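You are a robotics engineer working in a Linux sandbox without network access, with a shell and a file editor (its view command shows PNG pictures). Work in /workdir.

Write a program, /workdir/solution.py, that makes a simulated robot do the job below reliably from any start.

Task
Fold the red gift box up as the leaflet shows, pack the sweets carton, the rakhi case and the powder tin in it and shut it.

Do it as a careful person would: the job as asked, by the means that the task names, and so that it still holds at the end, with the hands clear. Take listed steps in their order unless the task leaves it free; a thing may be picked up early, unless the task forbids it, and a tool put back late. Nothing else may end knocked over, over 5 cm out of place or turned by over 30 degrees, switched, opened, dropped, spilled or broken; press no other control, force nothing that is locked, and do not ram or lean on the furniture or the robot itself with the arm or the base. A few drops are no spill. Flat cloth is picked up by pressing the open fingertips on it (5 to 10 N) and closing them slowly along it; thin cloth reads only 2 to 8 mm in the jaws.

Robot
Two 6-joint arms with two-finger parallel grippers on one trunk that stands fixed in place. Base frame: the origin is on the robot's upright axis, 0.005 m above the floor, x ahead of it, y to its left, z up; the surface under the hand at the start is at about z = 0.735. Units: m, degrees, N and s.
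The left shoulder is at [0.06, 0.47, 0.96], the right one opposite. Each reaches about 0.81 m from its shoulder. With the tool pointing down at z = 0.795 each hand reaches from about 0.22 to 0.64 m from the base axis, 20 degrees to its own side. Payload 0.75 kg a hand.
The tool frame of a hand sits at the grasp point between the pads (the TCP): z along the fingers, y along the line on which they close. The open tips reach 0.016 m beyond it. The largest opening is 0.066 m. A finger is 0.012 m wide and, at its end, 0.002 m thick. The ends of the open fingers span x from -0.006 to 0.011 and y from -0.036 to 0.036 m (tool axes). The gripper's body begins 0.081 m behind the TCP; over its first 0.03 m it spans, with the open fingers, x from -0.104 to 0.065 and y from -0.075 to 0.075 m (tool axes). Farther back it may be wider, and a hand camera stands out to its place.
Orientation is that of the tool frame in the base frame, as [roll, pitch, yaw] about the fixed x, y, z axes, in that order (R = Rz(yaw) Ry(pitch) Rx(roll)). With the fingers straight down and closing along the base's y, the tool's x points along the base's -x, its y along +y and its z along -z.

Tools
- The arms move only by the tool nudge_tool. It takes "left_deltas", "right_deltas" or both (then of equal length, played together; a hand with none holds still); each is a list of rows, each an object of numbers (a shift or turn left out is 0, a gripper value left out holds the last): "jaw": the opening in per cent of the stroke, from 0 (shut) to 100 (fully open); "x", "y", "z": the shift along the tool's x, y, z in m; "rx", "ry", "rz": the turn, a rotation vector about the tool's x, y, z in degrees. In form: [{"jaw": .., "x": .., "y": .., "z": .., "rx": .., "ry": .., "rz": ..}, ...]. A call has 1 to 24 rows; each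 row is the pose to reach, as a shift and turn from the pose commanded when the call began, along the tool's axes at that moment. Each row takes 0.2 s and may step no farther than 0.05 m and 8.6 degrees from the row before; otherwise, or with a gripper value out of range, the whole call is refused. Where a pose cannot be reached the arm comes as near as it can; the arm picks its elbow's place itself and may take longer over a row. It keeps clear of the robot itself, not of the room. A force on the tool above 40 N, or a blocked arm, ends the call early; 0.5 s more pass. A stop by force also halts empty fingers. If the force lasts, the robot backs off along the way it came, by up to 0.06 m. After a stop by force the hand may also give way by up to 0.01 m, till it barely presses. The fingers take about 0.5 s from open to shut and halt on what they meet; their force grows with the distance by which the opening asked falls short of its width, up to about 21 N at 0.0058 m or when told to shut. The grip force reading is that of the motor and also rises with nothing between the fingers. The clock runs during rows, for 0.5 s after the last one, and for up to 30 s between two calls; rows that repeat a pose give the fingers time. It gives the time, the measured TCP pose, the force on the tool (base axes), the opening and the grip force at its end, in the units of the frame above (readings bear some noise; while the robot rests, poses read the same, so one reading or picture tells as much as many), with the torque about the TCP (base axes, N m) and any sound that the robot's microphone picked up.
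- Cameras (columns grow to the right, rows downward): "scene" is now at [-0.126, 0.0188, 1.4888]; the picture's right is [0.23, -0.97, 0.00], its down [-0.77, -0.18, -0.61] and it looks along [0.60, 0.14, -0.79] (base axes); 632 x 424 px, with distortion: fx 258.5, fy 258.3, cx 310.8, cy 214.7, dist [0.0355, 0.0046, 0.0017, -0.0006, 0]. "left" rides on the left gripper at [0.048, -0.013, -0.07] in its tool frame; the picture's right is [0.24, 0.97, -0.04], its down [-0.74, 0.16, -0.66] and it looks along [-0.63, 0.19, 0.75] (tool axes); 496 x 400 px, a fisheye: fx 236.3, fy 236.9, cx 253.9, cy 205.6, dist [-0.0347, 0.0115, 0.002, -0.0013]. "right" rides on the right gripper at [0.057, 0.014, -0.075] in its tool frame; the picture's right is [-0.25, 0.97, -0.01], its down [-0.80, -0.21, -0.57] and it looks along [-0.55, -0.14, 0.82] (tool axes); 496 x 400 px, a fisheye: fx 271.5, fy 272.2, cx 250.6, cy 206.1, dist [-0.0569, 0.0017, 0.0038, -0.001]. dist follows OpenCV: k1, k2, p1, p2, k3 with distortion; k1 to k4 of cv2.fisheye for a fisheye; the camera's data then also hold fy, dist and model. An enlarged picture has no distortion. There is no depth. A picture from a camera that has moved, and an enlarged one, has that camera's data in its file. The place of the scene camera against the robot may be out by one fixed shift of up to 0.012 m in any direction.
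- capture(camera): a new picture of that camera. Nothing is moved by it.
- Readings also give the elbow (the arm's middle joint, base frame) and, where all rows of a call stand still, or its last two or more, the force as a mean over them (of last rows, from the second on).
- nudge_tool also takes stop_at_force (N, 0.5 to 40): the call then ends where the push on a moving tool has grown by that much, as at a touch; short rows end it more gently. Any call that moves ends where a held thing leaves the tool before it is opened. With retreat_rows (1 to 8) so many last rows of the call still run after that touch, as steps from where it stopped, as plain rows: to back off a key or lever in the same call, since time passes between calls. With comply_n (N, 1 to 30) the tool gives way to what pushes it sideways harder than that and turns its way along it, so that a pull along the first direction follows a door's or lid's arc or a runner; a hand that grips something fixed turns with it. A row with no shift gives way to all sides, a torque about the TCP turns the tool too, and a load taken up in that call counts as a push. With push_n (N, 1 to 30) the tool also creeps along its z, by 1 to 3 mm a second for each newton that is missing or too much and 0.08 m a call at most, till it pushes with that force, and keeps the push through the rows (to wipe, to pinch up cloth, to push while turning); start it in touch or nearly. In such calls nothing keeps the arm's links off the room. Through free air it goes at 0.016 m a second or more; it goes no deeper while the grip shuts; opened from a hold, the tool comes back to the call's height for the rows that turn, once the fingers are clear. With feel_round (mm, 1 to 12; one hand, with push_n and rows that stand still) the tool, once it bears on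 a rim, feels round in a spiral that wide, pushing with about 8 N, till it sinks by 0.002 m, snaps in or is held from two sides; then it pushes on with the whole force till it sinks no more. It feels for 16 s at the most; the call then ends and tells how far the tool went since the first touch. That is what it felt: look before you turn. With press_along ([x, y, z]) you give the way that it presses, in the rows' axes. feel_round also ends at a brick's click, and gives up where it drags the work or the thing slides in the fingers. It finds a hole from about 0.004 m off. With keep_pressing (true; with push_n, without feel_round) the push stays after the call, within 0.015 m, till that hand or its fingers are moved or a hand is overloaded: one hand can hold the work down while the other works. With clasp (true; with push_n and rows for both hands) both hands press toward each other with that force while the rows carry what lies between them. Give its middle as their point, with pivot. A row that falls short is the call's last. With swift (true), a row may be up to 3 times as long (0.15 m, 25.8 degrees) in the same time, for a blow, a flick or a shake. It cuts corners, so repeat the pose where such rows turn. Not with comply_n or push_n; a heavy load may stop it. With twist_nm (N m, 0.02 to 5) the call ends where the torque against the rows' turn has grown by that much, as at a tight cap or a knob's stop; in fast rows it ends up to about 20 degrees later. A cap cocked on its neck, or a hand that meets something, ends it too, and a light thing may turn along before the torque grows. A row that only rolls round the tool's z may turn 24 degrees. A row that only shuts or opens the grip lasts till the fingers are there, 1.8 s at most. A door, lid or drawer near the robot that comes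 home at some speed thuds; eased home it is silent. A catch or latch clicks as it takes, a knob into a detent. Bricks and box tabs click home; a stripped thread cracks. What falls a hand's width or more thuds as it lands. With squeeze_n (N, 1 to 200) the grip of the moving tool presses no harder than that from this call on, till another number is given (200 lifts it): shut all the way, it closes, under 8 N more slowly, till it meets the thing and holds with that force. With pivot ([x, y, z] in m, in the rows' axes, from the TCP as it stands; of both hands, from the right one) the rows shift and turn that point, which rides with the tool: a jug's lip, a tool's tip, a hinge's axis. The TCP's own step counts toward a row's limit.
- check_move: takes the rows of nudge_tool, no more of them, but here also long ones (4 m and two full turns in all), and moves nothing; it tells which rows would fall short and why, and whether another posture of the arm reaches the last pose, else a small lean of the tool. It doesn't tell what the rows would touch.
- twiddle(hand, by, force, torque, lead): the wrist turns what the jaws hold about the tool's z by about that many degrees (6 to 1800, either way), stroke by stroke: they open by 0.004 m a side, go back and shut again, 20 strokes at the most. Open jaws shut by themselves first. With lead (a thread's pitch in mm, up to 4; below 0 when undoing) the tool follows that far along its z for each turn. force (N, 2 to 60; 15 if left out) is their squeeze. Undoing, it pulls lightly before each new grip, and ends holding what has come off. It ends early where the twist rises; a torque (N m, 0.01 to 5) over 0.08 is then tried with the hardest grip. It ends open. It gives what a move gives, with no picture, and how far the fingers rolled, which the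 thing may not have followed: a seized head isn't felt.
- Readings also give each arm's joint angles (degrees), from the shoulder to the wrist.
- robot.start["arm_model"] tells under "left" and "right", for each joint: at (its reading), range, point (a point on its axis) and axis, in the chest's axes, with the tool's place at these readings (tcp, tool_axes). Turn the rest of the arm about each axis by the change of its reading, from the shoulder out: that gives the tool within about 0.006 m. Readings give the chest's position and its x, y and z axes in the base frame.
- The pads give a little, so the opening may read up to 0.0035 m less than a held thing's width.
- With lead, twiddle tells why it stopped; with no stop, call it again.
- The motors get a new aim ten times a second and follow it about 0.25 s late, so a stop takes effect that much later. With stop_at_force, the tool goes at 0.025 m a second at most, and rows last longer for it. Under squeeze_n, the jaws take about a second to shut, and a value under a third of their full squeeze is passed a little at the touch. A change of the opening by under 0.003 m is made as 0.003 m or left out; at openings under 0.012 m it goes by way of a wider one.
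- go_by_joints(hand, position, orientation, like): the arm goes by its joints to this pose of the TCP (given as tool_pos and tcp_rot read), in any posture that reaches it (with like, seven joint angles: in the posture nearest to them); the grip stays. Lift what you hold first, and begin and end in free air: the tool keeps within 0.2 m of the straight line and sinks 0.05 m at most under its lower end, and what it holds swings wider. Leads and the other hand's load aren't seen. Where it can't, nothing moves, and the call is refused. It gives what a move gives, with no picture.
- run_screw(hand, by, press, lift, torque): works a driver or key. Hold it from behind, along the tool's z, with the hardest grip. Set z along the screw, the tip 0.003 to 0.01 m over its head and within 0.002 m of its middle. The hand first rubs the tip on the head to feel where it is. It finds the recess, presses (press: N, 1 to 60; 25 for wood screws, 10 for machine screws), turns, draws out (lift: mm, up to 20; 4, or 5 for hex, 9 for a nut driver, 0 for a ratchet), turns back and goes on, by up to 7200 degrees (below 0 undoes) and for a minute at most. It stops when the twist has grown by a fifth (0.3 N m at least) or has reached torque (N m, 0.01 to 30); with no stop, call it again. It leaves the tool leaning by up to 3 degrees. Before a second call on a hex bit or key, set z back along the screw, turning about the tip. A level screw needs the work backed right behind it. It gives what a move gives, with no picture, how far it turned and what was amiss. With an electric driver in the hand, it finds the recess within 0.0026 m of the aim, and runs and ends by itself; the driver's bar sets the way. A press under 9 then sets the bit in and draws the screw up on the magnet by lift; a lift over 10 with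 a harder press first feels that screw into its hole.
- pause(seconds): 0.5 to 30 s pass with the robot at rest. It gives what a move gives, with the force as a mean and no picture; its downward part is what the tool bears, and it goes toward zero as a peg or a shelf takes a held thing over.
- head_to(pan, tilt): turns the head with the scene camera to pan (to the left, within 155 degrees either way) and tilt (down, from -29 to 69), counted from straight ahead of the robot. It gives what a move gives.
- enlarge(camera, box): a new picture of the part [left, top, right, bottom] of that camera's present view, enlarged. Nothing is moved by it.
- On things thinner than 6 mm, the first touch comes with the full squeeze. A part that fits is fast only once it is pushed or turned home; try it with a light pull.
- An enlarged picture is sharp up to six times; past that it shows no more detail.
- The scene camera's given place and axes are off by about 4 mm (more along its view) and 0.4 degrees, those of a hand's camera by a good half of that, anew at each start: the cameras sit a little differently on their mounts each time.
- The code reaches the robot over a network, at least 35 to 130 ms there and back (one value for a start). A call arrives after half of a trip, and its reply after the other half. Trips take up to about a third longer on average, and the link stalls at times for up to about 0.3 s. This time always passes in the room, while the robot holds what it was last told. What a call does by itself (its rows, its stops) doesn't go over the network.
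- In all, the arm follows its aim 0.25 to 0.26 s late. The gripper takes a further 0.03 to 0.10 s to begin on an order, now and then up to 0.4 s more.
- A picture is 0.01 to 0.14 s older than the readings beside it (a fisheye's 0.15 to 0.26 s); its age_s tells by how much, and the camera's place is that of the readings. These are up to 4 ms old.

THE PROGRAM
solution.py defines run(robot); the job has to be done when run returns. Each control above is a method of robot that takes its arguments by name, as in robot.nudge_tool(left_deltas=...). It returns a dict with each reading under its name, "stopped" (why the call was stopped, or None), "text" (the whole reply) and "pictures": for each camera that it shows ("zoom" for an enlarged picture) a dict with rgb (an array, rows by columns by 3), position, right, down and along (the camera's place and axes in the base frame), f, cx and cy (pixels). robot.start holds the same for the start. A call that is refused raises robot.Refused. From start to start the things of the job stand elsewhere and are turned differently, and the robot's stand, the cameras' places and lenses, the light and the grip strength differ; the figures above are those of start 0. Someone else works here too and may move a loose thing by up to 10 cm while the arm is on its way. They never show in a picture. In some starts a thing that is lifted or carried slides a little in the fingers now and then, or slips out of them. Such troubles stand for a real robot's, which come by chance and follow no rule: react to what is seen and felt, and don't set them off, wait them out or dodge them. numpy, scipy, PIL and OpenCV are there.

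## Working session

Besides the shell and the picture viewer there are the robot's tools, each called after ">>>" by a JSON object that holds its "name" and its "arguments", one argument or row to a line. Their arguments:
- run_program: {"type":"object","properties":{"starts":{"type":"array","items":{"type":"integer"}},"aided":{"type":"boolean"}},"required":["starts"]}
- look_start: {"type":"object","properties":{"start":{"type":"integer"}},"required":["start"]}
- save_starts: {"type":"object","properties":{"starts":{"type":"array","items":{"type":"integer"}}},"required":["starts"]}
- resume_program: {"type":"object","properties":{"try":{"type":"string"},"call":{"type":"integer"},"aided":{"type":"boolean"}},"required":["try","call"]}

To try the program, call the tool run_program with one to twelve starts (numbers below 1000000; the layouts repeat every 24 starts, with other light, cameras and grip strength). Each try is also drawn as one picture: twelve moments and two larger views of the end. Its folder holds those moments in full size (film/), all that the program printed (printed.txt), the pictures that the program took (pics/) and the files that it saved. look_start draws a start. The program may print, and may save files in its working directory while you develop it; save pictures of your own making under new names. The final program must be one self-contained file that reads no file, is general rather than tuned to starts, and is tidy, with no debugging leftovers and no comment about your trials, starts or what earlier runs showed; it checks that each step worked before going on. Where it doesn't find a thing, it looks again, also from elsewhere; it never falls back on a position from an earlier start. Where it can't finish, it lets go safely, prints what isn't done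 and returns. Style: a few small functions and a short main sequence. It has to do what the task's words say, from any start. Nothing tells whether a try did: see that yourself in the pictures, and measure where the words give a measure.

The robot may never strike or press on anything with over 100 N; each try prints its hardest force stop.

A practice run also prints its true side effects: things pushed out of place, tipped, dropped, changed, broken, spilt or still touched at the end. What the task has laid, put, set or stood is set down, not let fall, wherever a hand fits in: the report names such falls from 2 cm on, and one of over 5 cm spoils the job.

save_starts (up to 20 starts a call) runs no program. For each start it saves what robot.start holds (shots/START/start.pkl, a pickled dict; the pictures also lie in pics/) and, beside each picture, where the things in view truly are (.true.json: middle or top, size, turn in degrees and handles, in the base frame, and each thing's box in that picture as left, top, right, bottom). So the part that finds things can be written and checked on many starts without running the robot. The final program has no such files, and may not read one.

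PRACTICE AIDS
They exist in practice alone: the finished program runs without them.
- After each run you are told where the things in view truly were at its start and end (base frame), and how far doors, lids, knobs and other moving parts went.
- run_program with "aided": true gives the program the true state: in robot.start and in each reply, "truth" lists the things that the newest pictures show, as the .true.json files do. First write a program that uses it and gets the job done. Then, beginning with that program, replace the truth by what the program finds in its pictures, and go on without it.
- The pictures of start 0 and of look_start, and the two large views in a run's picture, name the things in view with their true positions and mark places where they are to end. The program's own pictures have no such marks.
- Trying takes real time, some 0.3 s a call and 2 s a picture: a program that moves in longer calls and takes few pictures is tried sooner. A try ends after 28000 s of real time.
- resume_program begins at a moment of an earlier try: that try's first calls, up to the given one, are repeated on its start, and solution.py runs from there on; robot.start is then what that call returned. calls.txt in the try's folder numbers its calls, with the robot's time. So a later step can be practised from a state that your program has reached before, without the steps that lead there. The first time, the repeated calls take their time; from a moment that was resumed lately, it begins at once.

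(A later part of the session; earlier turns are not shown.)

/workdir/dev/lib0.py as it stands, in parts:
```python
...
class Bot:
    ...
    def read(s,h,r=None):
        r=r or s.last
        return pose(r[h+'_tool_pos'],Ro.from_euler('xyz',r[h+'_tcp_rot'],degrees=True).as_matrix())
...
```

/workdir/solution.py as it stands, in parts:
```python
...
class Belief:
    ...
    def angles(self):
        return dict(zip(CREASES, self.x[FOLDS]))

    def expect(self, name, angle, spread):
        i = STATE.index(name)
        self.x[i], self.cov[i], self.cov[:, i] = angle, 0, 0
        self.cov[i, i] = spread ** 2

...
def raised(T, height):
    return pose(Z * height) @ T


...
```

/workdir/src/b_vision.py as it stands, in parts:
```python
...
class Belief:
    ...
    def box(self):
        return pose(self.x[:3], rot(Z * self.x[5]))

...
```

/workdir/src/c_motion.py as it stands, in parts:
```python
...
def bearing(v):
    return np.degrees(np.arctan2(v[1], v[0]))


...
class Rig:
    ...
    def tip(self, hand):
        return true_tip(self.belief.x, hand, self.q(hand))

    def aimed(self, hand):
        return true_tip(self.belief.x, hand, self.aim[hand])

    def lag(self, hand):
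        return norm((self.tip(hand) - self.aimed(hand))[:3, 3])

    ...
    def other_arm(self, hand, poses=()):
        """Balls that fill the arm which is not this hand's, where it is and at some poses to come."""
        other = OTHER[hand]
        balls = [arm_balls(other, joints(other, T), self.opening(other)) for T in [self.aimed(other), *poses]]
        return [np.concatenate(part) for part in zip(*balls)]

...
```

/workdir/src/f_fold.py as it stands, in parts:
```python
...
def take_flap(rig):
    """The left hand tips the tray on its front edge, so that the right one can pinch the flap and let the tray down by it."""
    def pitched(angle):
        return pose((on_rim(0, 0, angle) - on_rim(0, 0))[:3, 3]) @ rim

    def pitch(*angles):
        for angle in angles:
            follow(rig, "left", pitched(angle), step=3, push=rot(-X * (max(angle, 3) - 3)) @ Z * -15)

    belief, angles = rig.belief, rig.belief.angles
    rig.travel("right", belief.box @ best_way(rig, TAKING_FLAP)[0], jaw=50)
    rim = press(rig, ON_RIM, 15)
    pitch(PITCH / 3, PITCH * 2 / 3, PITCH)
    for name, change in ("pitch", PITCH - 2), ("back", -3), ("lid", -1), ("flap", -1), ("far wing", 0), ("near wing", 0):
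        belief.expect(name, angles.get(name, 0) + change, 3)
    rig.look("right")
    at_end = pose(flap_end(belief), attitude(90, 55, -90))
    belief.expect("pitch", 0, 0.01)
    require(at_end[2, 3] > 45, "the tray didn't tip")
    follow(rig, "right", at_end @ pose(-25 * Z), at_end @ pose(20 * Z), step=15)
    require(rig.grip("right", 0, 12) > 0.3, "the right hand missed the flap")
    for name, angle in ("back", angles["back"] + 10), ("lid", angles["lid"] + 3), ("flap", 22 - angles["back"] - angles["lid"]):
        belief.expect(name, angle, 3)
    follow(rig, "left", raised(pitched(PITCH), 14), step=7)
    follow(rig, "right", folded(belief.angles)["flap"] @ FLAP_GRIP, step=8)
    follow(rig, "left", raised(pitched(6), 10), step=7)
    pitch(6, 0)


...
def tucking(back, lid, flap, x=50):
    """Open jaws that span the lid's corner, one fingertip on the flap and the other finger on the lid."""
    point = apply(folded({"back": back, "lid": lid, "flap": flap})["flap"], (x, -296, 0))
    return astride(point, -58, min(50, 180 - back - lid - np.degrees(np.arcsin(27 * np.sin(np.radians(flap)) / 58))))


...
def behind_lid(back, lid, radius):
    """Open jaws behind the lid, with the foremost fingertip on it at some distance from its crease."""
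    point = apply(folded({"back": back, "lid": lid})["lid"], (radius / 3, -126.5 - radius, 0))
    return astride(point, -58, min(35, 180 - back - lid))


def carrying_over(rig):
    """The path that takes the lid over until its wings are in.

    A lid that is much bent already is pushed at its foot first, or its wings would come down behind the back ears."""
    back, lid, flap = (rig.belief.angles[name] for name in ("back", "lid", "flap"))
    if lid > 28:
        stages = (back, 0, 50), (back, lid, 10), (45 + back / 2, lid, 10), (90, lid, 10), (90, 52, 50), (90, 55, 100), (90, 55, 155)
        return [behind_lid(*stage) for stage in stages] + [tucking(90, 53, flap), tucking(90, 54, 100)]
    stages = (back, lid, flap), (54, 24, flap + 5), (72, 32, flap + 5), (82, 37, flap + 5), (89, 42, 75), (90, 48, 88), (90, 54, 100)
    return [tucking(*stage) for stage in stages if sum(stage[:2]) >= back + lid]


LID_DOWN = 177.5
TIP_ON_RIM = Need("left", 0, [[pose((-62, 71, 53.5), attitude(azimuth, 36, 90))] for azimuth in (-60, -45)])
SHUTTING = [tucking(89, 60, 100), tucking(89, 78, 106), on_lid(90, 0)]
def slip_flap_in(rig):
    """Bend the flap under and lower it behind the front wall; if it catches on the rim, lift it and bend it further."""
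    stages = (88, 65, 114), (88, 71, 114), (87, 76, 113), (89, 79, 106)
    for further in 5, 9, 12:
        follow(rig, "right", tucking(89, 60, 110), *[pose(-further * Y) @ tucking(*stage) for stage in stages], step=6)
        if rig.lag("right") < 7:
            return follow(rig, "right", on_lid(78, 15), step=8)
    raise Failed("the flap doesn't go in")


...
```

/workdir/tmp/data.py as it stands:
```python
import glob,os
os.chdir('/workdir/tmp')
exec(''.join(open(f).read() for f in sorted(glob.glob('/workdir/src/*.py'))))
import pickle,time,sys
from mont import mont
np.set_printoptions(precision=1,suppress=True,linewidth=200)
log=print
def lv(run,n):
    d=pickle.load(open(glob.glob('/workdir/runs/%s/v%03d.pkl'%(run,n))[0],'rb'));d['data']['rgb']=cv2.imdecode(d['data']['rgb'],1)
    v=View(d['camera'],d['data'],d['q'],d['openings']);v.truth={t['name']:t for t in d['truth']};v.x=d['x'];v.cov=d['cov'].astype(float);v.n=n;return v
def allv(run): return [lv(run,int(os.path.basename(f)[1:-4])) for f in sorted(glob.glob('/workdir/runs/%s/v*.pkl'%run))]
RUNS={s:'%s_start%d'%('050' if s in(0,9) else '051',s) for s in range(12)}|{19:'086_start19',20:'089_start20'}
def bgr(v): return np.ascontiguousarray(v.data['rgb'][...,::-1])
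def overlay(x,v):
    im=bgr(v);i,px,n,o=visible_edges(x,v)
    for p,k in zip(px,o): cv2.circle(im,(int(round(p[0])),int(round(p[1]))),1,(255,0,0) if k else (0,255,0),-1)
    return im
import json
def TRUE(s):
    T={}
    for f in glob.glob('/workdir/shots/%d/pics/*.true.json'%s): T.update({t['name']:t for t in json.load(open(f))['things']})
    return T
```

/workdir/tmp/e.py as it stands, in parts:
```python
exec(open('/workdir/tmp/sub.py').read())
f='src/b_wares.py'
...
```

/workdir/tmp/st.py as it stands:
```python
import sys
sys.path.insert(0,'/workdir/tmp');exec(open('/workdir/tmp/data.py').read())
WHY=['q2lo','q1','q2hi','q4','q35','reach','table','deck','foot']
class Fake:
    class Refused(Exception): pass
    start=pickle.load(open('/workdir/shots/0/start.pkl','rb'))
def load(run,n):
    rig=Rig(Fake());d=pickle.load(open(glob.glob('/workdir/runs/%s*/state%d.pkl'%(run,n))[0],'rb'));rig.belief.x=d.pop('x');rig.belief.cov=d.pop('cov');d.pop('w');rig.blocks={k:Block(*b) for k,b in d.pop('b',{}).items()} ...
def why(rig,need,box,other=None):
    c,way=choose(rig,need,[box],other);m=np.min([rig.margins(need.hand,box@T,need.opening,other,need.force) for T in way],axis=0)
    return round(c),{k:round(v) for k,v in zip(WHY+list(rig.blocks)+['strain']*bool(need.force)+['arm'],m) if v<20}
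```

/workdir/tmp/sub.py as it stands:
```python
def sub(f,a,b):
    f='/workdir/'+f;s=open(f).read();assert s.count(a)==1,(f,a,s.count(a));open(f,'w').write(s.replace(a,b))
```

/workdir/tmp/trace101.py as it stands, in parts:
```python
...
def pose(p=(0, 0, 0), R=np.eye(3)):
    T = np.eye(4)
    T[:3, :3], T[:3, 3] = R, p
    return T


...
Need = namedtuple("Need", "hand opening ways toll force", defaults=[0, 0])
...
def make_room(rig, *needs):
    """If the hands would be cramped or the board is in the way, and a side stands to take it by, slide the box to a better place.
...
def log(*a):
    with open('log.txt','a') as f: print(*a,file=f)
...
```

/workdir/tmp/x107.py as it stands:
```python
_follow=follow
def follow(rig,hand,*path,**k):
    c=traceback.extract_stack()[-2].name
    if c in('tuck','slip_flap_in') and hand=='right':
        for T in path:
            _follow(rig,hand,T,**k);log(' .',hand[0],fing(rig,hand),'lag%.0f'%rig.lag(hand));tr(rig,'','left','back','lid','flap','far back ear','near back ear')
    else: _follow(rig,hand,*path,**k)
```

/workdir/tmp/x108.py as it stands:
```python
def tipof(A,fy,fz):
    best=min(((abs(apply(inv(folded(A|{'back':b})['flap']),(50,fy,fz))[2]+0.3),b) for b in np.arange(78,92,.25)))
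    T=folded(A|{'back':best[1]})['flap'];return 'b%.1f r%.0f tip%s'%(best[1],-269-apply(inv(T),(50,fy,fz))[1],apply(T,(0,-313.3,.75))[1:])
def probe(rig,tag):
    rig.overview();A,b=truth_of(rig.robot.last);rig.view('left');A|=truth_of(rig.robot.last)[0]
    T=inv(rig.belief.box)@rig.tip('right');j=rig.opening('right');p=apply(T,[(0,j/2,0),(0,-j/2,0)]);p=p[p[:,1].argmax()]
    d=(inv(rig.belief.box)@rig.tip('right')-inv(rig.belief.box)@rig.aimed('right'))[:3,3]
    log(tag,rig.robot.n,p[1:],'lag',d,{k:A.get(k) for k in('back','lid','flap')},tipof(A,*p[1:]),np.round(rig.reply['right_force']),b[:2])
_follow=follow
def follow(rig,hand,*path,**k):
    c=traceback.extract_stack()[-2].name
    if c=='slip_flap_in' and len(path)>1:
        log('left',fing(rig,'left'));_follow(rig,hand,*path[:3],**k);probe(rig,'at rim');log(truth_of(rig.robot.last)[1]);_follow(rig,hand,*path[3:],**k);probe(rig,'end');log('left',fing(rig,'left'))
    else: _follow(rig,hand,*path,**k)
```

>>> {"name": "resume_program", "arguments": {
  "try": "101_start488",
  "call": 410,
  "aided": true
}}

```text
start 488: the program ran to its end; ended at 880 s after 60 calls; force stops 0; side effects: none; picture: runs/111_start488/film.png
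truly, at the start (base frame, m): red gift box middle [0.395, -0.198, 0.748], turned 165.0 degrees; sweets carton middle [0.522, 0.153, 0.766], turned 173.0 degrees; red gift box inside top [0.394, -0.199, 0.749], turned 165.0 degrees; rakhi case middle [0.484, 0.073, 0.766], turned 62.0 degrees; powder tin middle [0.455, 0.012, 0.767], turned 75.0 degrees; red gift box right side middle [0.281, -0.169, 0.748], turned to -0.0 degrees (shut 90.0, open 0.0); red gift box right front ear middle [0.307, -0.071, 0.748], turned to -0.0 degrees (shut 90.0, open 0.0); red gift box front wall middle [0.42, -0.101, 0.748], turned to -0.0 degrees (shut 90.0, open 0.0); red gift box wall top middle [0.427, -0.073, 0.748], turned to -0.0 degrees (shut 90.0, open 0.0); red gift box inner wall middle [0.434, -0.046, 0.748], turned to -0.0 degrees (shut 90.0, open 0.0); red gift box right back ear middle [0.257, -0.266, 0.748], turned to 0.0 degrees (shut 90.0, open 0.0); red gift box back wall middle [0.369, -0.296, 0.748], turned to 0.0 degrees (shut 90.0, open 0.0); red gift box left side middle [0.508, -0.227, 0.748], turned to 0.0 degrees (shut 90.0, open 0.0); red gift box left front ear middle [0.533, -0.129, 0.748], turned to -0.0 degrees (shut 90.0, open 0.0); red gift box right lid wing middle [0.24, -0.366, 0.748], turned to -0.0 degrees (shut 90.0, open 0.0); red gift box left back ear middle [0.483, -0.324, 0.748], turned to 0.0 degrees (shut 90.0, open 0.0)
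truly, at the end (base frame, m): red gift box middle [0.305, -0.274, 0.748], turned -172.0 degrees; sweets carton middle [0.522, 0.153, 0.766], turned 173.0 degrees; red gift box inside top [0.305, -0.275, 0.749], turned -172.0 degrees; rakhi case middle [0.483, 0.073, 0.765], turned 62.0 degrees; powder tin middle [0.454, 0.012, 0.765], turned 74.0 degrees; red gift box lid flap middle [0.337, -0.502, 0.897], turned to 4.8 degrees (shut 90.0, open 0.0); red gift box right lid wing middle [0.222, -0.457, 0.831], turned to 0.5 degrees (shut 90.0, open 0.0); red gift box lid middle [0.328, -0.44, 0.829], turned to 11.4 degrees (shut 90.0, open 0.0); red gift box left lid wing middle [0.435, -0.427, 0.831], turned to 1.2 degrees (shut 90.0, open 0.0); red gift box right back ear middle [0.253, -0.357, 0.774], turned to 85.7 degrees (shut 90.0, open 0.0); red gift box back wall middle [0.319, -0.369, 0.763], turned to 34.4 degrees (shut 90.0, open 0.0); red gift box left back ear middle [0.378, -0.339, 0.774], turned to 85.7 degrees (shut 90.0, open 0.0); red gift box right side middle [0.215, -0.287, 0.774], turned to 89.4 degrees (shut 90.0, open 0.0); red gift box left side middle [0.396, -0.261, 0.774], turned to 89.4 degrees (shut 90.0, open 0.0)
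truly, parts that move: red gift box right side turns from 90 (shut) to 0 (open) degrees: -0 at the start, -0 to 144.6 on the way, 89.4 at the end; red gift box right front ear turns from 90 (shut) to 0 (open) degrees: -0 at the start, -14.2 to 142.2 on the way, 89.6 at the end; red gift box front wall turns from 90 (shut) to 0 (open) degrees: -0 at the start, -1 to 90.9 on the way, 89.5 at the end; red gift box wall top turns from 90 (shut) to 0 (open) degrees: -0 at the start, -4.2 to 93.4 on the way, 90.4 at the end; red gift box inner wall turns from 90 (shut) to 0 (open) degrees: -0 at the start, -1 to 127.3 on the way, 88.8 at the end; red gift box right back ear turns from 90 (shut) to 0 (open) degrees: 0 at the start, -14.2 to 143 on the way, 85.7 at the end; red gift box back wall turns from 90 (shut) to 0 (open) degrees: 0 at the start, -2 to 40.3 on the way, 34.4 at the end; red gift box left side turns from 90 (shut) to 0 (open) degrees: 0 at the start, 0 to 143.8 on the way, 89.4 at the end
```

```bash
cd /workdir && cat $(ls -d runs/*_start488 | tail -1)/log.txt | sed "s/'//g" | cut -c1-150
```

```text
 slide [ 312.1 -280.5] 10
   look 413 0.75 [ 377.1 -241.2   -9.5] (376, -241, 748, -10, 0) front 89/89.5 rim 90/90.5 inner 90/88.7 far side 92/90.3 far front ear 90/89.6 far ba
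 grip slide r 0 [90.5  0.6 24.2] [89.8  0.6 24.3] w0.7 F33.0 [1 0 4]
   look 420 0.7 [ 309.1 -280.5    9.9] (308, -280, 748, 10, 0) 
   look 426 0.77 [ 308.9 -280.4   10. ] (308, -280, 748, 10, 0) 
 . l [-21.9  65.5  51.4] [-21.9  65.5  51.4] w0.0 F26.0 [ 3 -6 10]
   433  {rim: 90, back: -2, flap: 1} (308, -280, 758, 10, 7)
 . l [-21.9  70.2  50.6] [-21.9  70.2  50.6] w0.0 F25.9 [ 2 -2  9]
   435  {rim: 90, lid: -1, flap: 1} (308, -279, 764, 10, 12)
 . l [-22.1  74.9  49.5] [-22.1  74.9  49.5] w0.0 F25.5 [ 4 -7  9]
   437  {rim: 90, lid: -1, flap: 1} (308, -277, 771, 10, 18)
   look 439 0.76 [ 308.  -280.9   10. ] (308, -277, 771, 10, 18) back -4/?
 . r [   1.  -265.7  117.3] [   0.7 -294.2   76.3] w49.9 F0.0 [ 7 -6 -6]
   441  {rim: 90, lid: -1, flap: 1} (308, -277, 771, 10, 18)
 grip take_flap r 0 [   1.3 -278.1   98.1] [   1.3 -278.9   96.9] w1.4 F14.4 [ 6 -5  1]
 . l [-20.9  77.6  56.8] [-20.9  77.6  56.8] w0.0 F25.6 [  4 -10  -7]
   444  {rim: 90, lid: 4, flap: 16} (308, -279, 761, 10, 10)
 . r [   1.3 -283.2   56.9] [   1.3 -283.9   55.9] w1.2 F13.8 [-6  3  4]
   446  {rim: 90, lid: 8, flap: 20} (308, -281, 749, 10, 0)
 . l [-20.9  67.2  56.2] [-20.9  67.2  56.2] w0.0 F25.8 [-6 13  4]
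   448  {rim: 90, lid: 8, flap: 20} (308, -281, 748, 10, 0)
 . l [-20.5  64.7  52.3] [-20.5  64.7  52.3] w0.0 F25.6 [ 4 -7 16]
   450  {rim: 90, lid: 8, flap: 20} (308, -281, 749, 10, 1)
 . l [-20.6  60.7  52.1] [-20.6  60.7  52.1] w0.0 F26.1 [-6 16 20]
   452  {rim: 91, lid: 8, flap: 20} (309, -283, 748, 10, 0)
 wait [  0.7  10.2 196.6] [  0.7   9.1 197.2] w1.2 F13.6 [-5 -6 -1]
   456 peak {lid: 31, flap: 0} (309, -284, 748, 10, 0)
   look 461 0.62 [ 309.  -283.6    9.9] (309, -284, 748, 10, 0) back 41/? lid 12/13.2 flap 5/4.8
== saved 461 next step 7 t=863
   470 end {back: 34, lid: 11, flap: 5, far side: 89, far back ear: 86, far wing: 1, near side: 89, near back ear: 86, near wing: 0} (305, -274, 748, 
```

```bash
cd /workdir && python3 - <<'E'
exec(open('tmp/sub.py').read())
sub('src/f_fold.py','''raised(pitched(6), 10), step=7)
    pitch(6, 0)''','''raised(pitched(3), 12), step=7)
    pitch(3, 0)''')
E
cat > tmp/x112.py <<'E'
_crease=crease;N=[]
def crease(rig,hand,name,grip,peak,rest):
    N.append(1)
    if len(N)==1:
        _crease(rig,hand,name,grip,{'back':5,'lid':68,'flap':0},{'back':0,'lid':40,'flap':0})
        for k in rest: rig.belief.expect(k,rest[k],8)
    else: _crease(rig,hand,name,grip,peak,rest)
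E
./rs 101_start488 410 6 99 3; cat tmp/x112.py >> solution.py
```

```text
(no output)
```

>>> {"name": "resume_program", "arguments": {
  "try": "101_start488",
  "call": 410,
  "aided": true
}}

```text
start 488: the program ran to its end; ended at 1391 s after 314 calls; force stops 1, the hardest at 43 N; side effects: gift roll is still touched; gift lid is still touched; picture: runs/112_start488/film.png
truly, at the start (base frame, m): red gift box middle [0.395, -0.198, 0.748], turned 165.0 degrees; sweets carton middle [0.522, 0.153, 0.766], turned 173.0 degrees; red gift box inside top [0.394, -0.199, 0.749], turned 165.0 degrees; rakhi case middle [0.484, 0.073, 0.766], turned 62.0 degrees; powder tin middle [0.455, 0.012, 0.767], turned 75.0 degrees; red gift box right side middle [0.281, -0.169, 0.748], turned to -0.0 degrees (shut 90.0, open 0.0); red gift box right front ear middle [0.307, -0.071, 0.748], turned to -0.0 degrees (shut 90.0, open 0.0); red gift box front wall middle [0.42, -0.101, 0.748], turned to -0.0 degrees (shut 90.0, open 0.0); red gift box wall top middle [0.427, -0.073, 0.748], turned to -0.0 degrees (shut 90.0, open 0.0); red gift box inner wall middle [0.434, -0.046, 0.748], turned to -0.0 degrees (shut 90.0, open 0.0); red gift box right back ear middle [0.257, -0.266, 0.748], turned to 0.0 degrees (shut 90.0, open 0.0); red gift box back wall middle [0.369, -0.296, 0.748], turned to 0.0 degrees (shut 90.0, open 0.0); red gift box left side middle [0.508, -0.227, 0.748], turned to 0.0 degrees (shut 90.0, open 0.0); red gift box left front ear middle [0.533, -0.129, 0.748], turned to -0.0 degrees (shut 90.0, open 0.0); red gift box right lid wing middle [0.24, -0.366, 0.748], turned to -0.0 degrees (shut 90.0, open 0.0);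 red gift box left back ear middle [0.483, -0.324, 0.748], turned to 0.0 degrees (shut 90.0, open 0.0)
truly, at the end (base frame, m): red gift box middle [0.343, -0.262, 0.748], turned 179.0 degrees; sweets carton middle [0.34, -0.301, 0.759], turned -2.0 degrees; red gift box inside top [0.343, -0.264, 0.749], turned 179.0 degrees; rakhi case middle [0.313, -0.238, 0.758], turned -2.0 degrees; powder tin middle [0.378, -0.235, 0.759], turned 118.0 degrees; red gift box right front ear middle [0.282, -0.189, 0.774], turned to 90.0 degrees (shut 90.0, open 0.0); red gift box lid middle [0.341, -0.407, 0.836], turned to 49.4 degrees (shut 90.0, open 0.0); red gift box wall top middle [0.344, -0.191, 0.8], turned to 90.9 degrees (shut 90.0, open 0.0); red gift box front wall middle [0.344, -0.188, 0.774], turned to 90.4 degrees (shut 90.0, open 0.0); red gift box back wall middle [0.342, -0.361, 0.758], turned to 22.5 degrees (shut 90.0, open 0.0); red gift box right side middle [0.252, -0.261, 0.774], turned to 89.3 degrees (shut 90.0, open 0.0); red gift box left lid wing middle [0.43, -0.391, 0.845], turned to 86.3 degrees (shut 90.0, open 0.0); red gift box left back ear middle [0.406, -0.338, 0.774], turned to 84.3 degrees (shut 90.0, open 0.0); red gift box right lid wing middle [0.253, -0.388, 0.845], turned to 88.2 degrees (shut 90.0, open 0.0); red gift box right back ear middle [0.279, -0.336, 0.774], turned to 84.8 degrees (shut 90.0, open 0.0); red gift box lid flap middle [0.341, -0.414, 0.919], turned to 61.2 degrees (shut 90.0, open 0.0)
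truly, parts that move: red gift box right side turns from 90 (shut) to 0 (open) degrees: -0 at the start, -0 to 89.4 on the way, 89.3 at the end; red gift box right front ear turns from 90 (shut) to 0 (open) degrees: -0 at the start, -0 to 90.9 on the way, 90 at the end; red gift box front wall turns from 90 (shut) to 0 (open) degrees: -0 at the start, -0 to 90.6 on the way, 90.4 at the end; red gift box wall top turns from 90 (shut) to 0 (open) degrees: -0 at the start, -0 to 91.2 on the way, 90.9 at the end; red gift box inner wall turns from 90 (shut) to 0 (open) degrees: -0 at the start, -0 to 88.8 on the way, 88.3 at the end; red gift box right back ear turns from 90 (shut) to 0 (open) degrees: 0 at the start, 0 to 88.4 on the way, 84.8 at the end; red gift box back wall turns from 90 (shut) to 0 (open) degrees: 0 at the start, -2.1 to 68.8 on the way, 22.5 at the end; red gift box left side turns from 90 (shut) to 0 (open) degrees: 0 at the start, 0 to 90.3 on the way, 89.3 at the end
```

```bash
cd /workdir && cat $(ls -d runs/*_start488 | tail -1)/log.txt | sed "s/'//g" | grep -v "found\|grip move" | cut -c1-140
```

```text
 slide [ 312.1 -280.5] 10
   look 413 0.75 [ 377.2 -241.2   -9.5] (376, -241, 748, -10, 0) front 89/89.5 rim 90/90.5 inner 90/88.7 far side 92/90.3 far front ear 90/?
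 grip slide r 0 [90.6  0.5 24.5] [89.9  0.5 24.5] w0.7 F33.0 [-4 -3  3]
   look 420 0.71 [ 309.5 -280.5    9.7] (309, -280, 748, 10, 0) 
   look 426 0.77 [ 309.3 -280.4    9.8] (309, -280, 748, 10, 0) 
   look 436 0.77 [ 308.3 -280.3    9.8] (308, -277, 769, 10, 17) back -4/-2.1
 grip take_flap r 0 [   1.6 -280.4   90. ] [   1.6 -281.2   88.9] w1.4 F13.6 [ 7 -4  0]
 wait [   0.8 -175.3  164.3] [   0.8 -176.7  163.9] w1.4 F13.0 [ 9 -3  0]
   446 peak {lid: 69, flap: 2} (309, -281, 748, 9, 0)
   look 451 0.7 [ 309.8 -280.4    9.6] (310, -281, 748, 9, 0) back 3/-0.0 lid 29/32.8 flap 2/6.7
MISHAP the back wall doesnt stay up [crease_lid, raise_back, require]
== saved 451 mishap t=853
   look 459 0.77 [ 307.9 -269.     8.7] (307, -269, 749, 9, 0) lid 23/24.4 flap 6/6.7
   look 462 0.68 [ 308.  -268.9    8.7] (307, -269, 749, 9, 0) back 6/-1.9 lid 13/24.4 flap 38/? near wing 5/?
 slide [ 317.6 -281.6] 13
   look 466 0.6 [ 307.9 -268.9    8.7] (307, -269, 749, 9, 0) back 6/-1.9 lid 14/24.4
 grip slide r 0 [91.3 -0.8 24.5] [90.6 -0.8 24.5] w0.7 F33.1 [2 1 1]
   look 473 0.62 [ 317.9 -279.7   12.5] (317, -280, 749, 12, 0) back 6/-1.7
   look 477 0.54 [ 317.5 -279.6   12.6] (317, -280, 749, 12, 0) back 6/-1.7
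   look 483 0.57 [ 317.6 -279.2   12.4] (317, -279, 749, 12, 1) lid 15/26.1 flap 38/6.7
 grip bend r 0 [  -2.2 -273.    78.5] [  -2.2 -273.6   78.1] w0.7 F1.3 [-4  1  2]
 wait [  0.4   9.3 196.7] [  0.4   8.9 196.9] w0.5 F0.1 [-5 -8  0]
   489 peak {back: 0, lid: 22} (316, -279, 748, 12, 0)
   look 496 0.45 0.21 0.46 [ 316.8 -278.3   12.5] (316, -278, 748, 12, 0) back 40/-0.3 lid 16/21.5 flap -2/29.5
   look 498 0.62 [ 316.8 -278.2   12.4] (316, -278, 748, 12, 0) back 2/-0.3 lid 20/21.5 flap 4/29.5
MISHAP the back wall doesnt stay up [crease_lid, raise_back, require]
== saved 498 mishap t=960
   look 506 0.72 [ 314.6 -266.4   11.5] (314, -267, 749, 12, 1) flap 4/29.3
   look 509 0.72 [ 314.7 -266.5   11.6] (314, -267, 749, 12, 1) flap 14/?
   look 514 0.69 [ 314.5 -266.5   11.7] (314, -267, 749, 12, 1) flap 15/29.3
   look 524 0.71 [ 313.2 -266.5   11.3] (313, -263, 771, 12, 18) back -2/-2.0 flap 13/29.3 near wing 1/?
 grip take_flap r 0 [   0.8 -238.4  177.1] [   0.8 -238.9  176.3] w0.9 F19.6 [ 6 -6 -1]
 wait [ -0.2   9.2 197. ] [ -0.2   8.1 197.6] w1.2 F19.7 [-6 -8 -1]
   535 peak {back: 69, lid: 55, flap: -6} (313, -266, 752, 13, 3)
   look 540 0.6 [ 313.2 -266.5   11.8] (312, -267, 749, 12, 1) back 33/26.2 lid 25/32.6 flap 4/-0.6
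   look 544 0.56 [ 313.2 -266.4   11.7] (312, -267, 749, 12, 1) lid 26/32.6
 grip bend r 0 [ 121.  -176.9  116.1] [ 121.  -175.9  116.7] w1.2 F16.6 [-4  0  1]
 wait [  59.2 -165.1  128.4] [  58.  -166.9  127.2] w2.5 F11.8 [2 0 2]
   550 peak {lid: 20, far wing: 145} (311, -267, 749, 11, 0)
   look 555 0.59 [ 311.4 -266.8   11.3] (311, -267, 748, 11, 0) lid 23/24.6 flap 3/-4.0 far wing 89/86.4
   look 558 0.59 [ 311.3 -267.    11.2] (311, -267, 748, 11, 0) flap 3/-4.0
 grip bend r 0 [-123.7 -177.1  115.9] [-123.7 -177.7  115.5] w0.7 F33.6 [ 3 -2  0]
 wait [ -55.4 -166.2  127. ] [ -56.2 -164.9  127.9] w1.8 F12.5 [-6  1 -1]
   564 peak {back: 30, lid: 22, near wing: 148} (311, -267, 750, 11, 1)
   look 569 0.61 [ 310.7 -266.9   11.2] (310, -267, 748, 11, 0) flap 3/-4.0 near wing 90/88.3
   look 572 0.7 [ 310.3 -266.7   11.3] (310, -267, 748, 11, 0) flap 2/-4.0
 grip bend r 0 [  17.8 -221.7  162.4] [  17.8 -222.8  161.6] w1.4 F13.1 [-3  3  1]
 wait [  20.7 -194.6  136.7] [  20.7 -195.2  137.9] w1.4 F12.6 [-5 -4  2]
   577 peak {lid: 26, flap: 104} (311, -267, 748, 12, 0)
   look 582 0.68 [ 311.3 -266.8   11.4] (311, -267, 749, 11, 0) back 28/27.3 flap 63/61.0
== saved 584 next step 7 t=1173
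   look 585 0.69 [ 310.1 -263.    10.8] (310, -263, 748, 11, 0) 
   look 608 0.73 [ 310.  -262.8   10.6] (310, -263, 748, 11, 0) lid 26/28.3
   look 630 0.72 [ 310.1 -262.8   10.7] (310, -263, 748, 11, 0) 
   look 653 0.74 [ 310.1 -262.8   10.7] (310, -263, 748, 11, 0) 
   look 673 0.76 [ 310.  -262.8   10.7] (310, -263, 748, 11, 0) 
   look 696 0.75 [ 310.  -262.7   10.7] (310, -263, 748, 11, 0) 
== saved 699 next step 8 t=1346
 slide [ 345.3 -262.7] -1
   look 702 0.66 [ 310.  -262.7   10.7] (310, -263, 748, 11, 0) inner 93/88.3
 grip slide r 0 [87.8  0.3 24.4] [86.9  0.3 24.5] w0.9 F32.4 [-2 -1  1]
   look 709 0.66 [ 343.7 -262.    -1. ] (343, -262, 748, -1, 0) inner 93/88.3
   look 712 0.65 [ 343.4 -262.    -0.9] (343, -262, 748, -1, 0) inner 93/88.3
   look 716 0.71 [ 343.7 -262.    -1.1] (343, -262, 748, -1, 0) inner 94/88.3
  !! 723 stopped in row 13 (right hand): the force on the tool passed its limit at 43 N (the readings are from after the stop); the commande
MISHAP stopped in row 13 (right hand): the force on the tool passed its limit at 43 N (the readings are from after the stop); the commanded 
== saved 723 mishap t=1391
   724 end {front: 90, rim: 91, inner: 88, back: 22, lid: 49, far back ear: 84, far wing: 86, near side: 89, near front ear: 90, near back e
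```

```bash
cd /workdir && python3 - <<'E'
s=open('src/f_fold.py').read()
a=s.index('def carrying_over(rig):');b=s.index('LID_DOWN = ')
s=s[:a]+'''def carrying_over(rig):
    """The path that takes the lid over until its wings are in and the jaws span its corner.

    The fingertip slides down to the lid's foot to push the back wall up, or the wings would come down behind the back ears."""
    back, lid, flap = (rig.belief.angles[name] for name in ("back", "lid", "flap"))
    upright = max(back, 88 - lid)
    stages = [(back, lid - 15, 135), (back, lid, 125), ((back + upright) / 2, lid, 120), (upright, lid, 110), (upright, lid, 10),
              (45 + upright / 2, lid, 10), (90, lid, 10), (90, 45, 30), (90, 52, 60), (90, 54, 155)]
    return [behind_lid(*stage) for stage in stages] + [tucking(90, 53, flap), tucking(90, 54, 100)]


'''+s[b:]
open('src/f_fold.py','w').write(s)
E
./rs 101_start488 617 8 99 1; sed -i "s/c in('tuck','slip_flap_in')/c in('tuck',)/" tmp/x107.py; cat tmp/x107.py >> solution.py
```

```text
(no output)
```

>>> {"name": "resume_program", "arguments": {
  "try": "101_start488",
  "call": 617,
  "aided": true
}}

```text
start 488: the program ran to its end; ended at 1234 s after 65 calls; force stops 0; side effects: none; picture: runs/113_start488/film.png
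truly, at the start (base frame, m): red gift box middle [0.395, -0.198, 0.748], turned 165.0 degrees; sweets carton middle [0.522, 0.153, 0.766], turned 173.0 degrees; red gift box inside top [0.394, -0.199, 0.749], turned 165.0 degrees; rakhi case middle [0.484, 0.073, 0.766], turned 62.0 degrees; powder tin middle [0.455, 0.012, 0.767], turned 75.0 degrees; red gift box right side middle [0.281, -0.169, 0.748], turned to -0.0 degrees (shut 90.0, open 0.0); red gift box right front ear middle [0.307, -0.071, 0.748], turned to -0.0 degrees (shut 90.0, open 0.0); red gift box front wall middle [0.42, -0.101, 0.748], turned to -0.0 degrees (shut 90.0, open 0.0); red gift box wall top middle [0.427, -0.073, 0.748], turned to -0.0 degrees (shut 90.0, open 0.0); red gift box inner wall middle [0.434, -0.046, 0.748], turned to -0.0 degrees (shut 90.0, open 0.0); red gift box right back ear middle [0.257, -0.266, 0.748], turned to 0.0 degrees (shut 90.0, open 0.0); red gift box back wall middle [0.369, -0.296, 0.748], turned to 0.0 degrees (shut 90.0, open 0.0); red gift box left side middle [0.508, -0.227, 0.748], turned to 0.0 degrees (shut 90.0, open 0.0); red gift box left front ear middle [0.533, -0.129, 0.748], turned to -0.0 degrees (shut 90.0, open 0.0); red gift box right lid wing middle [0.24, -0.366, 0.748], turned to -0.0 degrees (shut 90.0, open 0.0); red gift box left back ear middle [0.483, -0.324, 0.748], turned to 0.0 degrees (shut 90.0, open 0.0)
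truly, at the end (base frame, m): red gift box middle [0.34, -0.265, 0.748], turned 179.0 degrees; red gift box inside top [0.34, -0.266, 0.749], turned 179.0 degrees; red gift box right back ear middle [0.275, -0.336, 0.774], turned to 89.5 degrees (shut 90.0, open 0.0); red gift box back wall middle [0.338, -0.34, 0.774], turned to 87.8 degrees (shut 90.0, open 0.0); red gift box lid middle [0.34, -0.27, 0.802], turned to 90.9 degrees (shut 90.0, open 0.0); red gift box right lid wing middle [0.251, -0.264, 0.782], turned to 88.0 degrees (shut 90.0, open 0.0); red gift box right side middle [0.248, -0.263, 0.774], turned to 89.4 degrees (shut 90.0, open 0.0)
truly, parts that move: red gift box right side turns from 90 (shut) to 0 (open) degrees: -0 at the start, -0 to 89.4 on the way, 89.4 at the end; red gift box right front ear turns from 90 (shut) to 0 (open) degrees: -0 at the start, -0 to 90.1 on the way, 89.6 at the end; red gift box front wall turns from 90 (shut) to 0 (open) degrees: -0 at the start, -0 to 90.5 on the way, 89.5 at the end; red gift box wall top turns from 90 (shut) to 0 (open) degrees: -0 at the start, -0 to 90.7 on the way, 90.7 at the end; red gift box inner wall turns from 90 (shut) to 0 (open) degrees: -0 at the start, -0 to 88.6 on the way, 88.5 at the end; red gift box right back ear turns from 90 (shut) to 0 (open) degrees: 0 at the start, 0 to 90.1 on the way, 89.5 at the end; red gift box back wall turns from 90 (shut) to 0 (open) degrees: 0 at the start, 0 to 90.5 on the way, 87.8 at the end; red gift box left side turns from 90 (shut) to 0 (open) degrees: 0 at the start, 0 to 89.4 on the way, 89.3 at the end
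```

```bash
cd /workdir && cat $(ls -d runs/*_start488 | tail -1)/log.txt | sed "s/'//g" | cut -c1-130
```

```text
 slide [ 340.2 -267.5] -3
   look 620 0.66 [ 305.7 -273.5    9. ] (305, -274, 748, 9, 0) front 89/89.5 rim 89/90.6 inner 91/88.6 back 31/32.3 lid 8/6.9 flap
 grip slide r 0 [92.2 -0.1 25.5] [91.3 -0.1 25.6] w0.9 F32.7 [3 1 5]
   look 627 0.68 [ 339.6 -267.4   -1.9] (339, -268, 748, -2, 0) inner 93/88.6
   look 631 0.67 [ 339.6 -267.4   -2. ] (339, -268, 748, -2, 0) inner 93/88.6
   look 635 0.69 [ 339.6 -267.2   -1.9] (339, -268, 748, -2, 0) 
 . r [  43.1 -267.1  117. ] [  43.2 -314.6   83.7] w58.0 F0.1 [ 2 -1  4] lag3
   642  {back: 32, lid: 7, flap: 61, near back ear: 85} (339, -268, 750, -2, 1)
 . r [  44.3 -242.3   83. ] [  44.4 -289.8   49.7] w58.0 F0.1 [ 1 -1  3] lag1
   644  {back: 32, lid: 7, flap: 61, near back ear: 85} (339, -268, 750, -2, 1)
 . r [  40.8 -216.1  106.6] [  40.9 -263.8   73.6] w58.0 F0.0 [ 7 -4 -5] lag1
   646  {back: 36, lid: 7, flap: 61, near back ear: 86} (339, -268, 750, -2, 1)
 . r [  39.7 -158.7  152. ] [  39.9 -206.2  118.8] w58.0 F0.0 [ 8 -2 -5] lag1
   648  {back: 55, lid: 11, flap: 61, far back ear: 88, near back ear: 88} (339, -267, 749, -2, 1)
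 . r [ 38.4 -89.5 163.3] [  38.5 -136.7  130.1] w57.7 F0.1 [ 9 -3 -3] lag3
   650  {back: 75, lid: 15, flap: 61, far back ear: 89, near back ear: 89} (339, -267, 749, -2, 1)
 . r [  3.4 -85.2  64.9] [   3.3 -132.6   31.9] w57.7 F0.0 [ 1 -1  5] lag3
   652  {back: 80, lid: 14, far back ear: 89, near back ear: 89} (338, -267, 749, -2, 0)
 . r [  2.  -81.5  64.1] [   1.5 -128.9   31.1] w57.7 F0.1 [ 3 -2 -5] lag3
   654  {back: 83, lid: 14, far back ear: 89, near back ear: 89} (338, -267, 749, -2, 0)
 . r [  2.  -76.5  64.2] [   1.7 -123.9   31.3] w57.7 F0.1 [ 2 -2 -4] lag3
   656  {back: 88, lid: 14, far back ear: 90, near back ear: 90} (338, -267, 748, -2, 0)
 . r [ 12.3 -60.1  75.1] [  12.2 -107.5   42.5] w57.5 F0.1 [ 0 -5 -6] lag7
   658  {back: 90, lid: 32, far back ear: 90, near back ear: 90} (340, -265, 750, -1, 2)
 . r [ 20.6 -30.7  91.8] [ 20.5 -78.   58.8] w57.7 F0.2 [ 0 -2 -8] lag3
   660  {back: 90, lid: 47, flap: 60, far back ear: 90, near back ear: 90} (341, -264, 749, 0, 0)
 . r [ 53.   47.9 147.4] [ 53.3   0.5 114. ] w58.0 F0.5 [-8 -2  2] lag4
   662  {back: 90, lid: 49, flap: 60, far back ear: 90} (341, -264, 749, 0, 0)
 . r [ 50.6  64.5 131.3] [ 50.8   8.  118.2] w58.0 F0.1 [-7 -4  1] lag4
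   664  {lid: 52, flap: 62, far back ear: 90, near back ear: 90} (341, -264, 748, 0, 0)
 . r [ 50.9  55.  116.6] [ 51.   -2.4 106.9] w58.2 F0.7 [1 1 4] lag4
   666  {back: 84, lid: 61, flap: 91, far back ear: 89} (341, -264, 748, 0, 0)
 . r [50.8 69.9 56.7] [51.1 11.9 56.1] w58.0 F0.4 [-7 -6  3] lag3
   671  {back: 88, lid: 91, flap: 89, far back ear: 90} (340, -265, 748, -1, 0)
   look 675 0.69 [ 341.5 -265.1   -1.1] (340, -265, 748, -1, 0) inner 94/88.5 back 88/87.8 lid 91/90.9 flap 76/88.8 far back ear 9
== saved 677 next step 9 t=1220
   682 end {back: 88, lid: 91, far back ear: 90, near side: 89, near back ear: 90, near wing: 88} (340, -265, 748, -1, 0)
```

```bash
cd /workdir && python3 - <<'E'
exec(open('tmp/sub.py').read())
sub('src/f_fold.py','(90, lid, 10), (90, 45, 30), (90, 52, 60), (90, 54, 155)]','(90, lid, 10), (90, 30 + lid / 2, 55), (90, 53, 110), (90, 55, 155)]')
E
./rs 112_start488 699 8 99 1; cat tmp/x108.py >> solution.py
```

```text
(no output)
```

>>> {"name": "resume_program", "arguments": {
  "try": "112_start488",
  "call": 699,
  "aided": true
}}

```text
start 488: the program ran to its end; ended at 1434 s after 44 calls; force stops 0; side effects: none; picture: runs/114_start488/film.png
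truly, at the start (base frame, m): red gift box middle [0.395, -0.198, 0.748], turned 165.0 degrees; sweets carton middle [0.522, 0.153, 0.766], turned 173.0 degrees; red gift box inside top [0.394, -0.199, 0.749], turned 165.0 degrees; rakhi case middle [0.484, 0.073, 0.766], turned 62.0 degrees; powder tin middle [0.455, 0.012, 0.767], turned 75.0 degrees; red gift box right side middle [0.281, -0.169, 0.748], turned to -0.0 degrees (shut 90.0, open 0.0); red gift box right front ear middle [0.307, -0.071, 0.748], turned to -0.0 degrees (shut 90.0, open 0.0); red gift box front wall middle [0.42, -0.101, 0.748], turned to -0.0 degrees (shut 90.0, open 0.0); red gift box wall top middle [0.427, -0.073, 0.748], turned to -0.0 degrees (shut 90.0, open 0.0); red gift box inner wall middle [0.434, -0.046, 0.748], turned to -0.0 degrees (shut 90.0, open 0.0); red gift box right back ear middle [0.257, -0.266, 0.748], turned to 0.0 degrees (shut 90.0, open 0.0); red gift box back wall middle [0.369, -0.296, 0.748], turned to 0.0 degrees (shut 90.0, open 0.0); red gift box left side middle [0.508, -0.227, 0.748], turned to 0.0 degrees (shut 90.0, open 0.0); red gift box left front ear middle [0.533, -0.129, 0.748], turned to -0.0 degrees (shut 90.0, open 0.0); red gift box right lid wing middle [0.24, -0.366, 0.748], turned to -0.0 degrees (shut 90.0, open 0.0); red gift box left back ear middle [0.483, -0.324, 0.748], turned to 0.0 degrees (shut 90.0, open 0.0)
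truly, at the end (base frame, m): red gift box middle [0.342, -0.264, 0.748], turned 179.0 degrees; red gift box inside top [0.342, -0.265, 0.749], turned 179.0 degrees; rakhi case middle [0.311, -0.24, 0.758], turned -2.0 degrees; red gift box right back ear middle [0.278, -0.336, 0.774], turned to 89.5 degrees (shut 90.0, open 0.0); red gift box back wall middle [0.341, -0.339, 0.774], turned to 87.7 degrees (shut 90.0, open 0.0); red gift box lid middle [0.342, -0.269, 0.8], turned to 92.6 degrees (shut 90.0, open 0.0); red gift box right lid wing middle [0.254, -0.265, 0.78], turned to 88.2 degrees (shut 90.0, open 0.0); red gift box right side middle [0.251, -0.263, 0.774], turned to 89.3 degrees (shut 90.0, open 0.0)
truly, parts that move: red gift box right side turns from 90 (shut) to 0 (open) degrees: -0 at the start, -0 to 89.4 on the way, 89.3 at the end; red gift box right front ear turns from 90 (shut) to 0 (open) degrees: -0 at the start, -0 to 90.9 on the way, 89.6 at the end; red gift box front wall turns from 90 (shut) to 0 (open) degrees: -0 at the start, -0 to 90.6 on the way, 89.5 at the end; red gift box wall top turns from 90 (shut) to 0 (open) degrees: -0 at the start, -0 to 91.2 on the way, 90.9 at the end; red gift box inner wall turns from 90 (shut) to 0 (open) degrees: -0 at the start, -0 to 88.8 on the way, 88.3 at the end; red gift box right back ear turns from 90 (shut) to 0 (open) degrees: 0 at the start, 0 to 89.6 on the way, 89.5 at the end; red gift box back wall turns from 90 (shut) to 0 (open) degrees: 0 at the start, -2.1 to 88.1 on the way, 87.7 at the end; red gift box left side turns from 90 (shut) to 0 (open) degrees: 0 at the start, 0 to 90.3 on the way, 89.4 at the end
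```

```bash
cd /workdir && cat $(ls -d runs/*_start488 | tail -1)/log.txt | sed "s/'//g" | cut -c1-130; cat dry; cat fin
```

```text
 slide [ 345.3 -262.7] -1
   look 702 0.66 [ 310.  -262.7   10.7] (310, -263, 748, 11, 0) front 89/89.5 rim 90/90.9 inner 93/88.3 back 28/26.4 lid 28/28.3 f
 grip slide r 0 [90.4  0.9 25.9] [89.7  0.8 26. ] w0.7 F33.6 [4 2 8]
   look 709 0.67 [ 342.1 -263.3   -0.6] (342, -264, 748, -1, 0) inner 93/88.3
   look 712 0.7 [ 342.2 -263.3   -0.7] (342, -264, 748, -1, 0) inner 93/88.3
   look 716 0.68 [ 342.2 -263.1   -0.7] (342, -264, 748, -1, 0) 
left [-61.9  70.5  54.6] [-61.9  70.5  54.6] w0.0 F19.3 [-3  9 17]
at rim 726 [56. 79.] lag [-3.7  4.8  1.8] {back: 86.2, lid: 74.3, flap: 112.2} b86.0 r22 tip[54.1 56.4] [-6. -3.  1.] (342, -264)
(342, -264, 748, -1, 0)
end 729 [62.1 55.5] lag [-3.8  4.1 -0.2] {back: 87.1, lid: 83.0, flap: 104.1} b86.5 r23 tip[59.7 34.4] [-8. -5.  2.] (342, -264)
left [-61.9  70.5  54.6] [-61.9  70.5  54.6] w0.0 F18.8 [-4  9 18]
   look 736 0.64 [ 342.9 -263.6   -0.7] (342, -264, 748, -1, 0) inner 93/88.3 back 88/87.7 lid 91/92.6 flap 77/87.2 near back ear 
== saved 738 next step 9 t=1420
   743 end {back: 88, lid: 93, far back ear: 90, near side: 89, near back ear: 90, near wing: 88} (342, -264, 748, -1, 0)
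#!/bin/bash
cd /workdir; (OMP_NUM_THREADS=1 python3 dev/fake.py $1 > tmp/f1.txt 2>&1 &  OMP_NUM_THREADS=1 python3 dev/fake.py $2 > tmp/f2.txt 2>&1; wait); cat tmp/f1.txt tmp/f2.txt | sed 's/  */ /g;s/\[ /[/g'
#!/bin/bash
cd /workdir; python3 - <<'P'
import glob
open('solution.py','w').write('\n\n\n'.join(open(f).read().strip('\n') for f in sorted(glob.glob('src/*.py')))+'\n')
P
python3 -c "import solution" && wc solution.py && awk 'length>140{print FILENAME": "FNR": "length}' solution.py; rm -rf __pycache__
```

```bash
cd /workdir && python3 - <<'E'
exec(open('tmp/sub.py').read())
sub('src/f_fold.py','''        if rig.lag("right") < 7:
''','''        if (rig.tip("right") - rig.aimed("right"))[2, 3] < 7:
''')
E
cat > tmp/t4.py <<'E'
exec(open('/workdir/tmp/st.py').read())
import re,multiprocessing as mp
def one(a):
    run,n=a
    rig=load(run,n);path=carrying_over(rig)
    sh=Need("right",58,[[path[0]@pose(-60*Z),*path[1:],*SHUTTING]])
    G=[];t=time.time()
    def slide2(rig,goal,grips): G.append((goal[:2,3].round(),round(bearing(goal[:3,0]))));rig.belief.x[[0,1,5]]=*goal[:2,3],bearing(goal[:3,0])
    globals()['slide']=slide2;x0=rig.belief.x[[0,1,5]].round()
    make_room(rig,TIP_ON_RIM,sh);box=rig.belief.box
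    return run,x0,G,why(rig,sh,box,rig.other_arm('right',[box@TIP_ON_RIM.ways[0][0]])),why(rig,TIP_ON_RIM,box),round(time.time()-t)
J=[]
for f in sorted(glob.glob('/workdir/runs/*/log.txt')):
    run=f.split('/')[-2];m=re.search(r'== saved (\d+) next step 8',open(f).read())
    if m and int(run[:3])>=82: J.append((run,int(m.group(1))))
with mp.Pool(4) as p:
    for r in p.map(one,J): print(*r)
E
OMP_NUM_THREADS=1 python3 tmp/t4.py | sed "s/'//g; s/array//g; s/  */ /g"
```

```text
082_start10 [ 327. -271. 11.] [(([ 351., -260.]), 1)] (2100, {arm: 12}) (5, {}) 4
082_start3 [ 315. -272. 12.] [(([ 347., -263.]), 0)] (2100, {arm: 12}) (5, {}) 3
082_start4 [ 314. -270. 11.] [(([ 346., -264.]), -1)] (2100, {arm: 12}) (5, {}) 3
083_start1 [ 319. -193. 7.] [(([ 350., -205.]), 0)] (2100, {arm: 12}) (4, {}) 4
083_start10 [ 331. -243. 12.] [(([ 358., -243.]), 3)] (2100, {arm: 12}) (4, {}) 4
083_start11 [ 394. -222. -7.] [] (2100, {arm: 12}) (0, {}) 0
083_start5 [ 411. -159. 5.] [] (2100, {arm: 12}) (0, {}) 0
083_start7 [ 313. -274. 13.] [(([ 348., -264.]), -1)] (2100, {arm: 12}) (5, {}) 4
083_start8 [ 315. -275. 12.] [(([ 346., -264.]), -1)] (2100, {arm: 12}) (5, {}) 4
086_start19 [ 311. -153. 11.] [(([ 367., -182.]), 6)] (2100, {arm: 12}) (21, {}) 4
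090_start20 [ 364. -166. 6.] [] (2100, {arm: 12}) (473, {q4: 18, deck: 20}) 0
090_start21 [ 335. -257. 11.] [(([ 360., -254.]), 3)] (2100, {arm: 12}) (4, {}) 3
091_start29 [ 437. -225. -7.] [] (2100, {arm: 12}) (0, {}) 0
091_start30 [ 328. -264. 12.] [(([ 356., -257.]), 1)] (2100, {arm: 12}) (8, {}) 3
091_start32 [ 313. -277. 12.] [(([ 341., -267.]), -2)] (2100, {arm: 12}) (10, {}) 3
091_start33 [ 355. -256. 13.] [(([ 369., -247.]), 7)] (2100, {arm: 12}) (6, {}) 3
091_start43 [ 373. -166. -8.] [] (2100, {arm: 12}) (805, {q4: 16}) 0
091_start44 [ 359. -178. 11.] [(([ 372., -178.]), 8)] (2100, {arm: 12}) (5, {}) 3
092_start32 [ 313. -277. 13.] [(([ 343., -266.]), -2)] (2100, {arm: 12}) (2, {}) 3
101_start487 [ 315. -272. 12.] [(([ 349., -263.]), -1)] (2100, {arm: 12}) (4, {}) 2
101_start488 [ 306. -274. 9.] [(([ 340., -267.]), -3)] (2100, {arm: 12}) (4, {}) 3
101_start500 [ 399. -156. -11.] [] (2100, {arm: 12}) (1624, {q4: 13}) 0
112_start488 [ 310. -263. 11.] [(([ 345., -263.]), -1)] (2100, {arm: 12}) (5, {}) 2
```

```bash
cd /workdir && python3 - <<'E'
exec(open('tmp/sub.py').read())
sub('src/f_fold.py','(radius / 3, -126.5 - radius, 0)','(min(radius / 2, 50), -126.5 - radius, 0)')
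E
OMP_NUM_THREADS=1 python3 tmp/t4.py | sed "s/'//g; s/array//g; s/  */ /g" | sed -n '1p;10p;22p'; ./fin; cp solution.py old/final_115.py; python3 -m pyflakes solution.py 2>&1 | head -5
```

```text
082_start10 [ 327. -271. 11.] [(([ 351., -260.]), 1)] (2100, {arm: 12}) (5, {}) 3
086_start19 [ 311. -153. 11.] [(([ 364., -187.]), 5)] (2103, {arm: 12}) (20, {}) 4
101_start500 [ 399. -156. -11.] [] (2100, {arm: 12}) (1624, {q4: 13}) 0
 1829 11545 88837 solution.py
python3.13: No module named pyflakes
```

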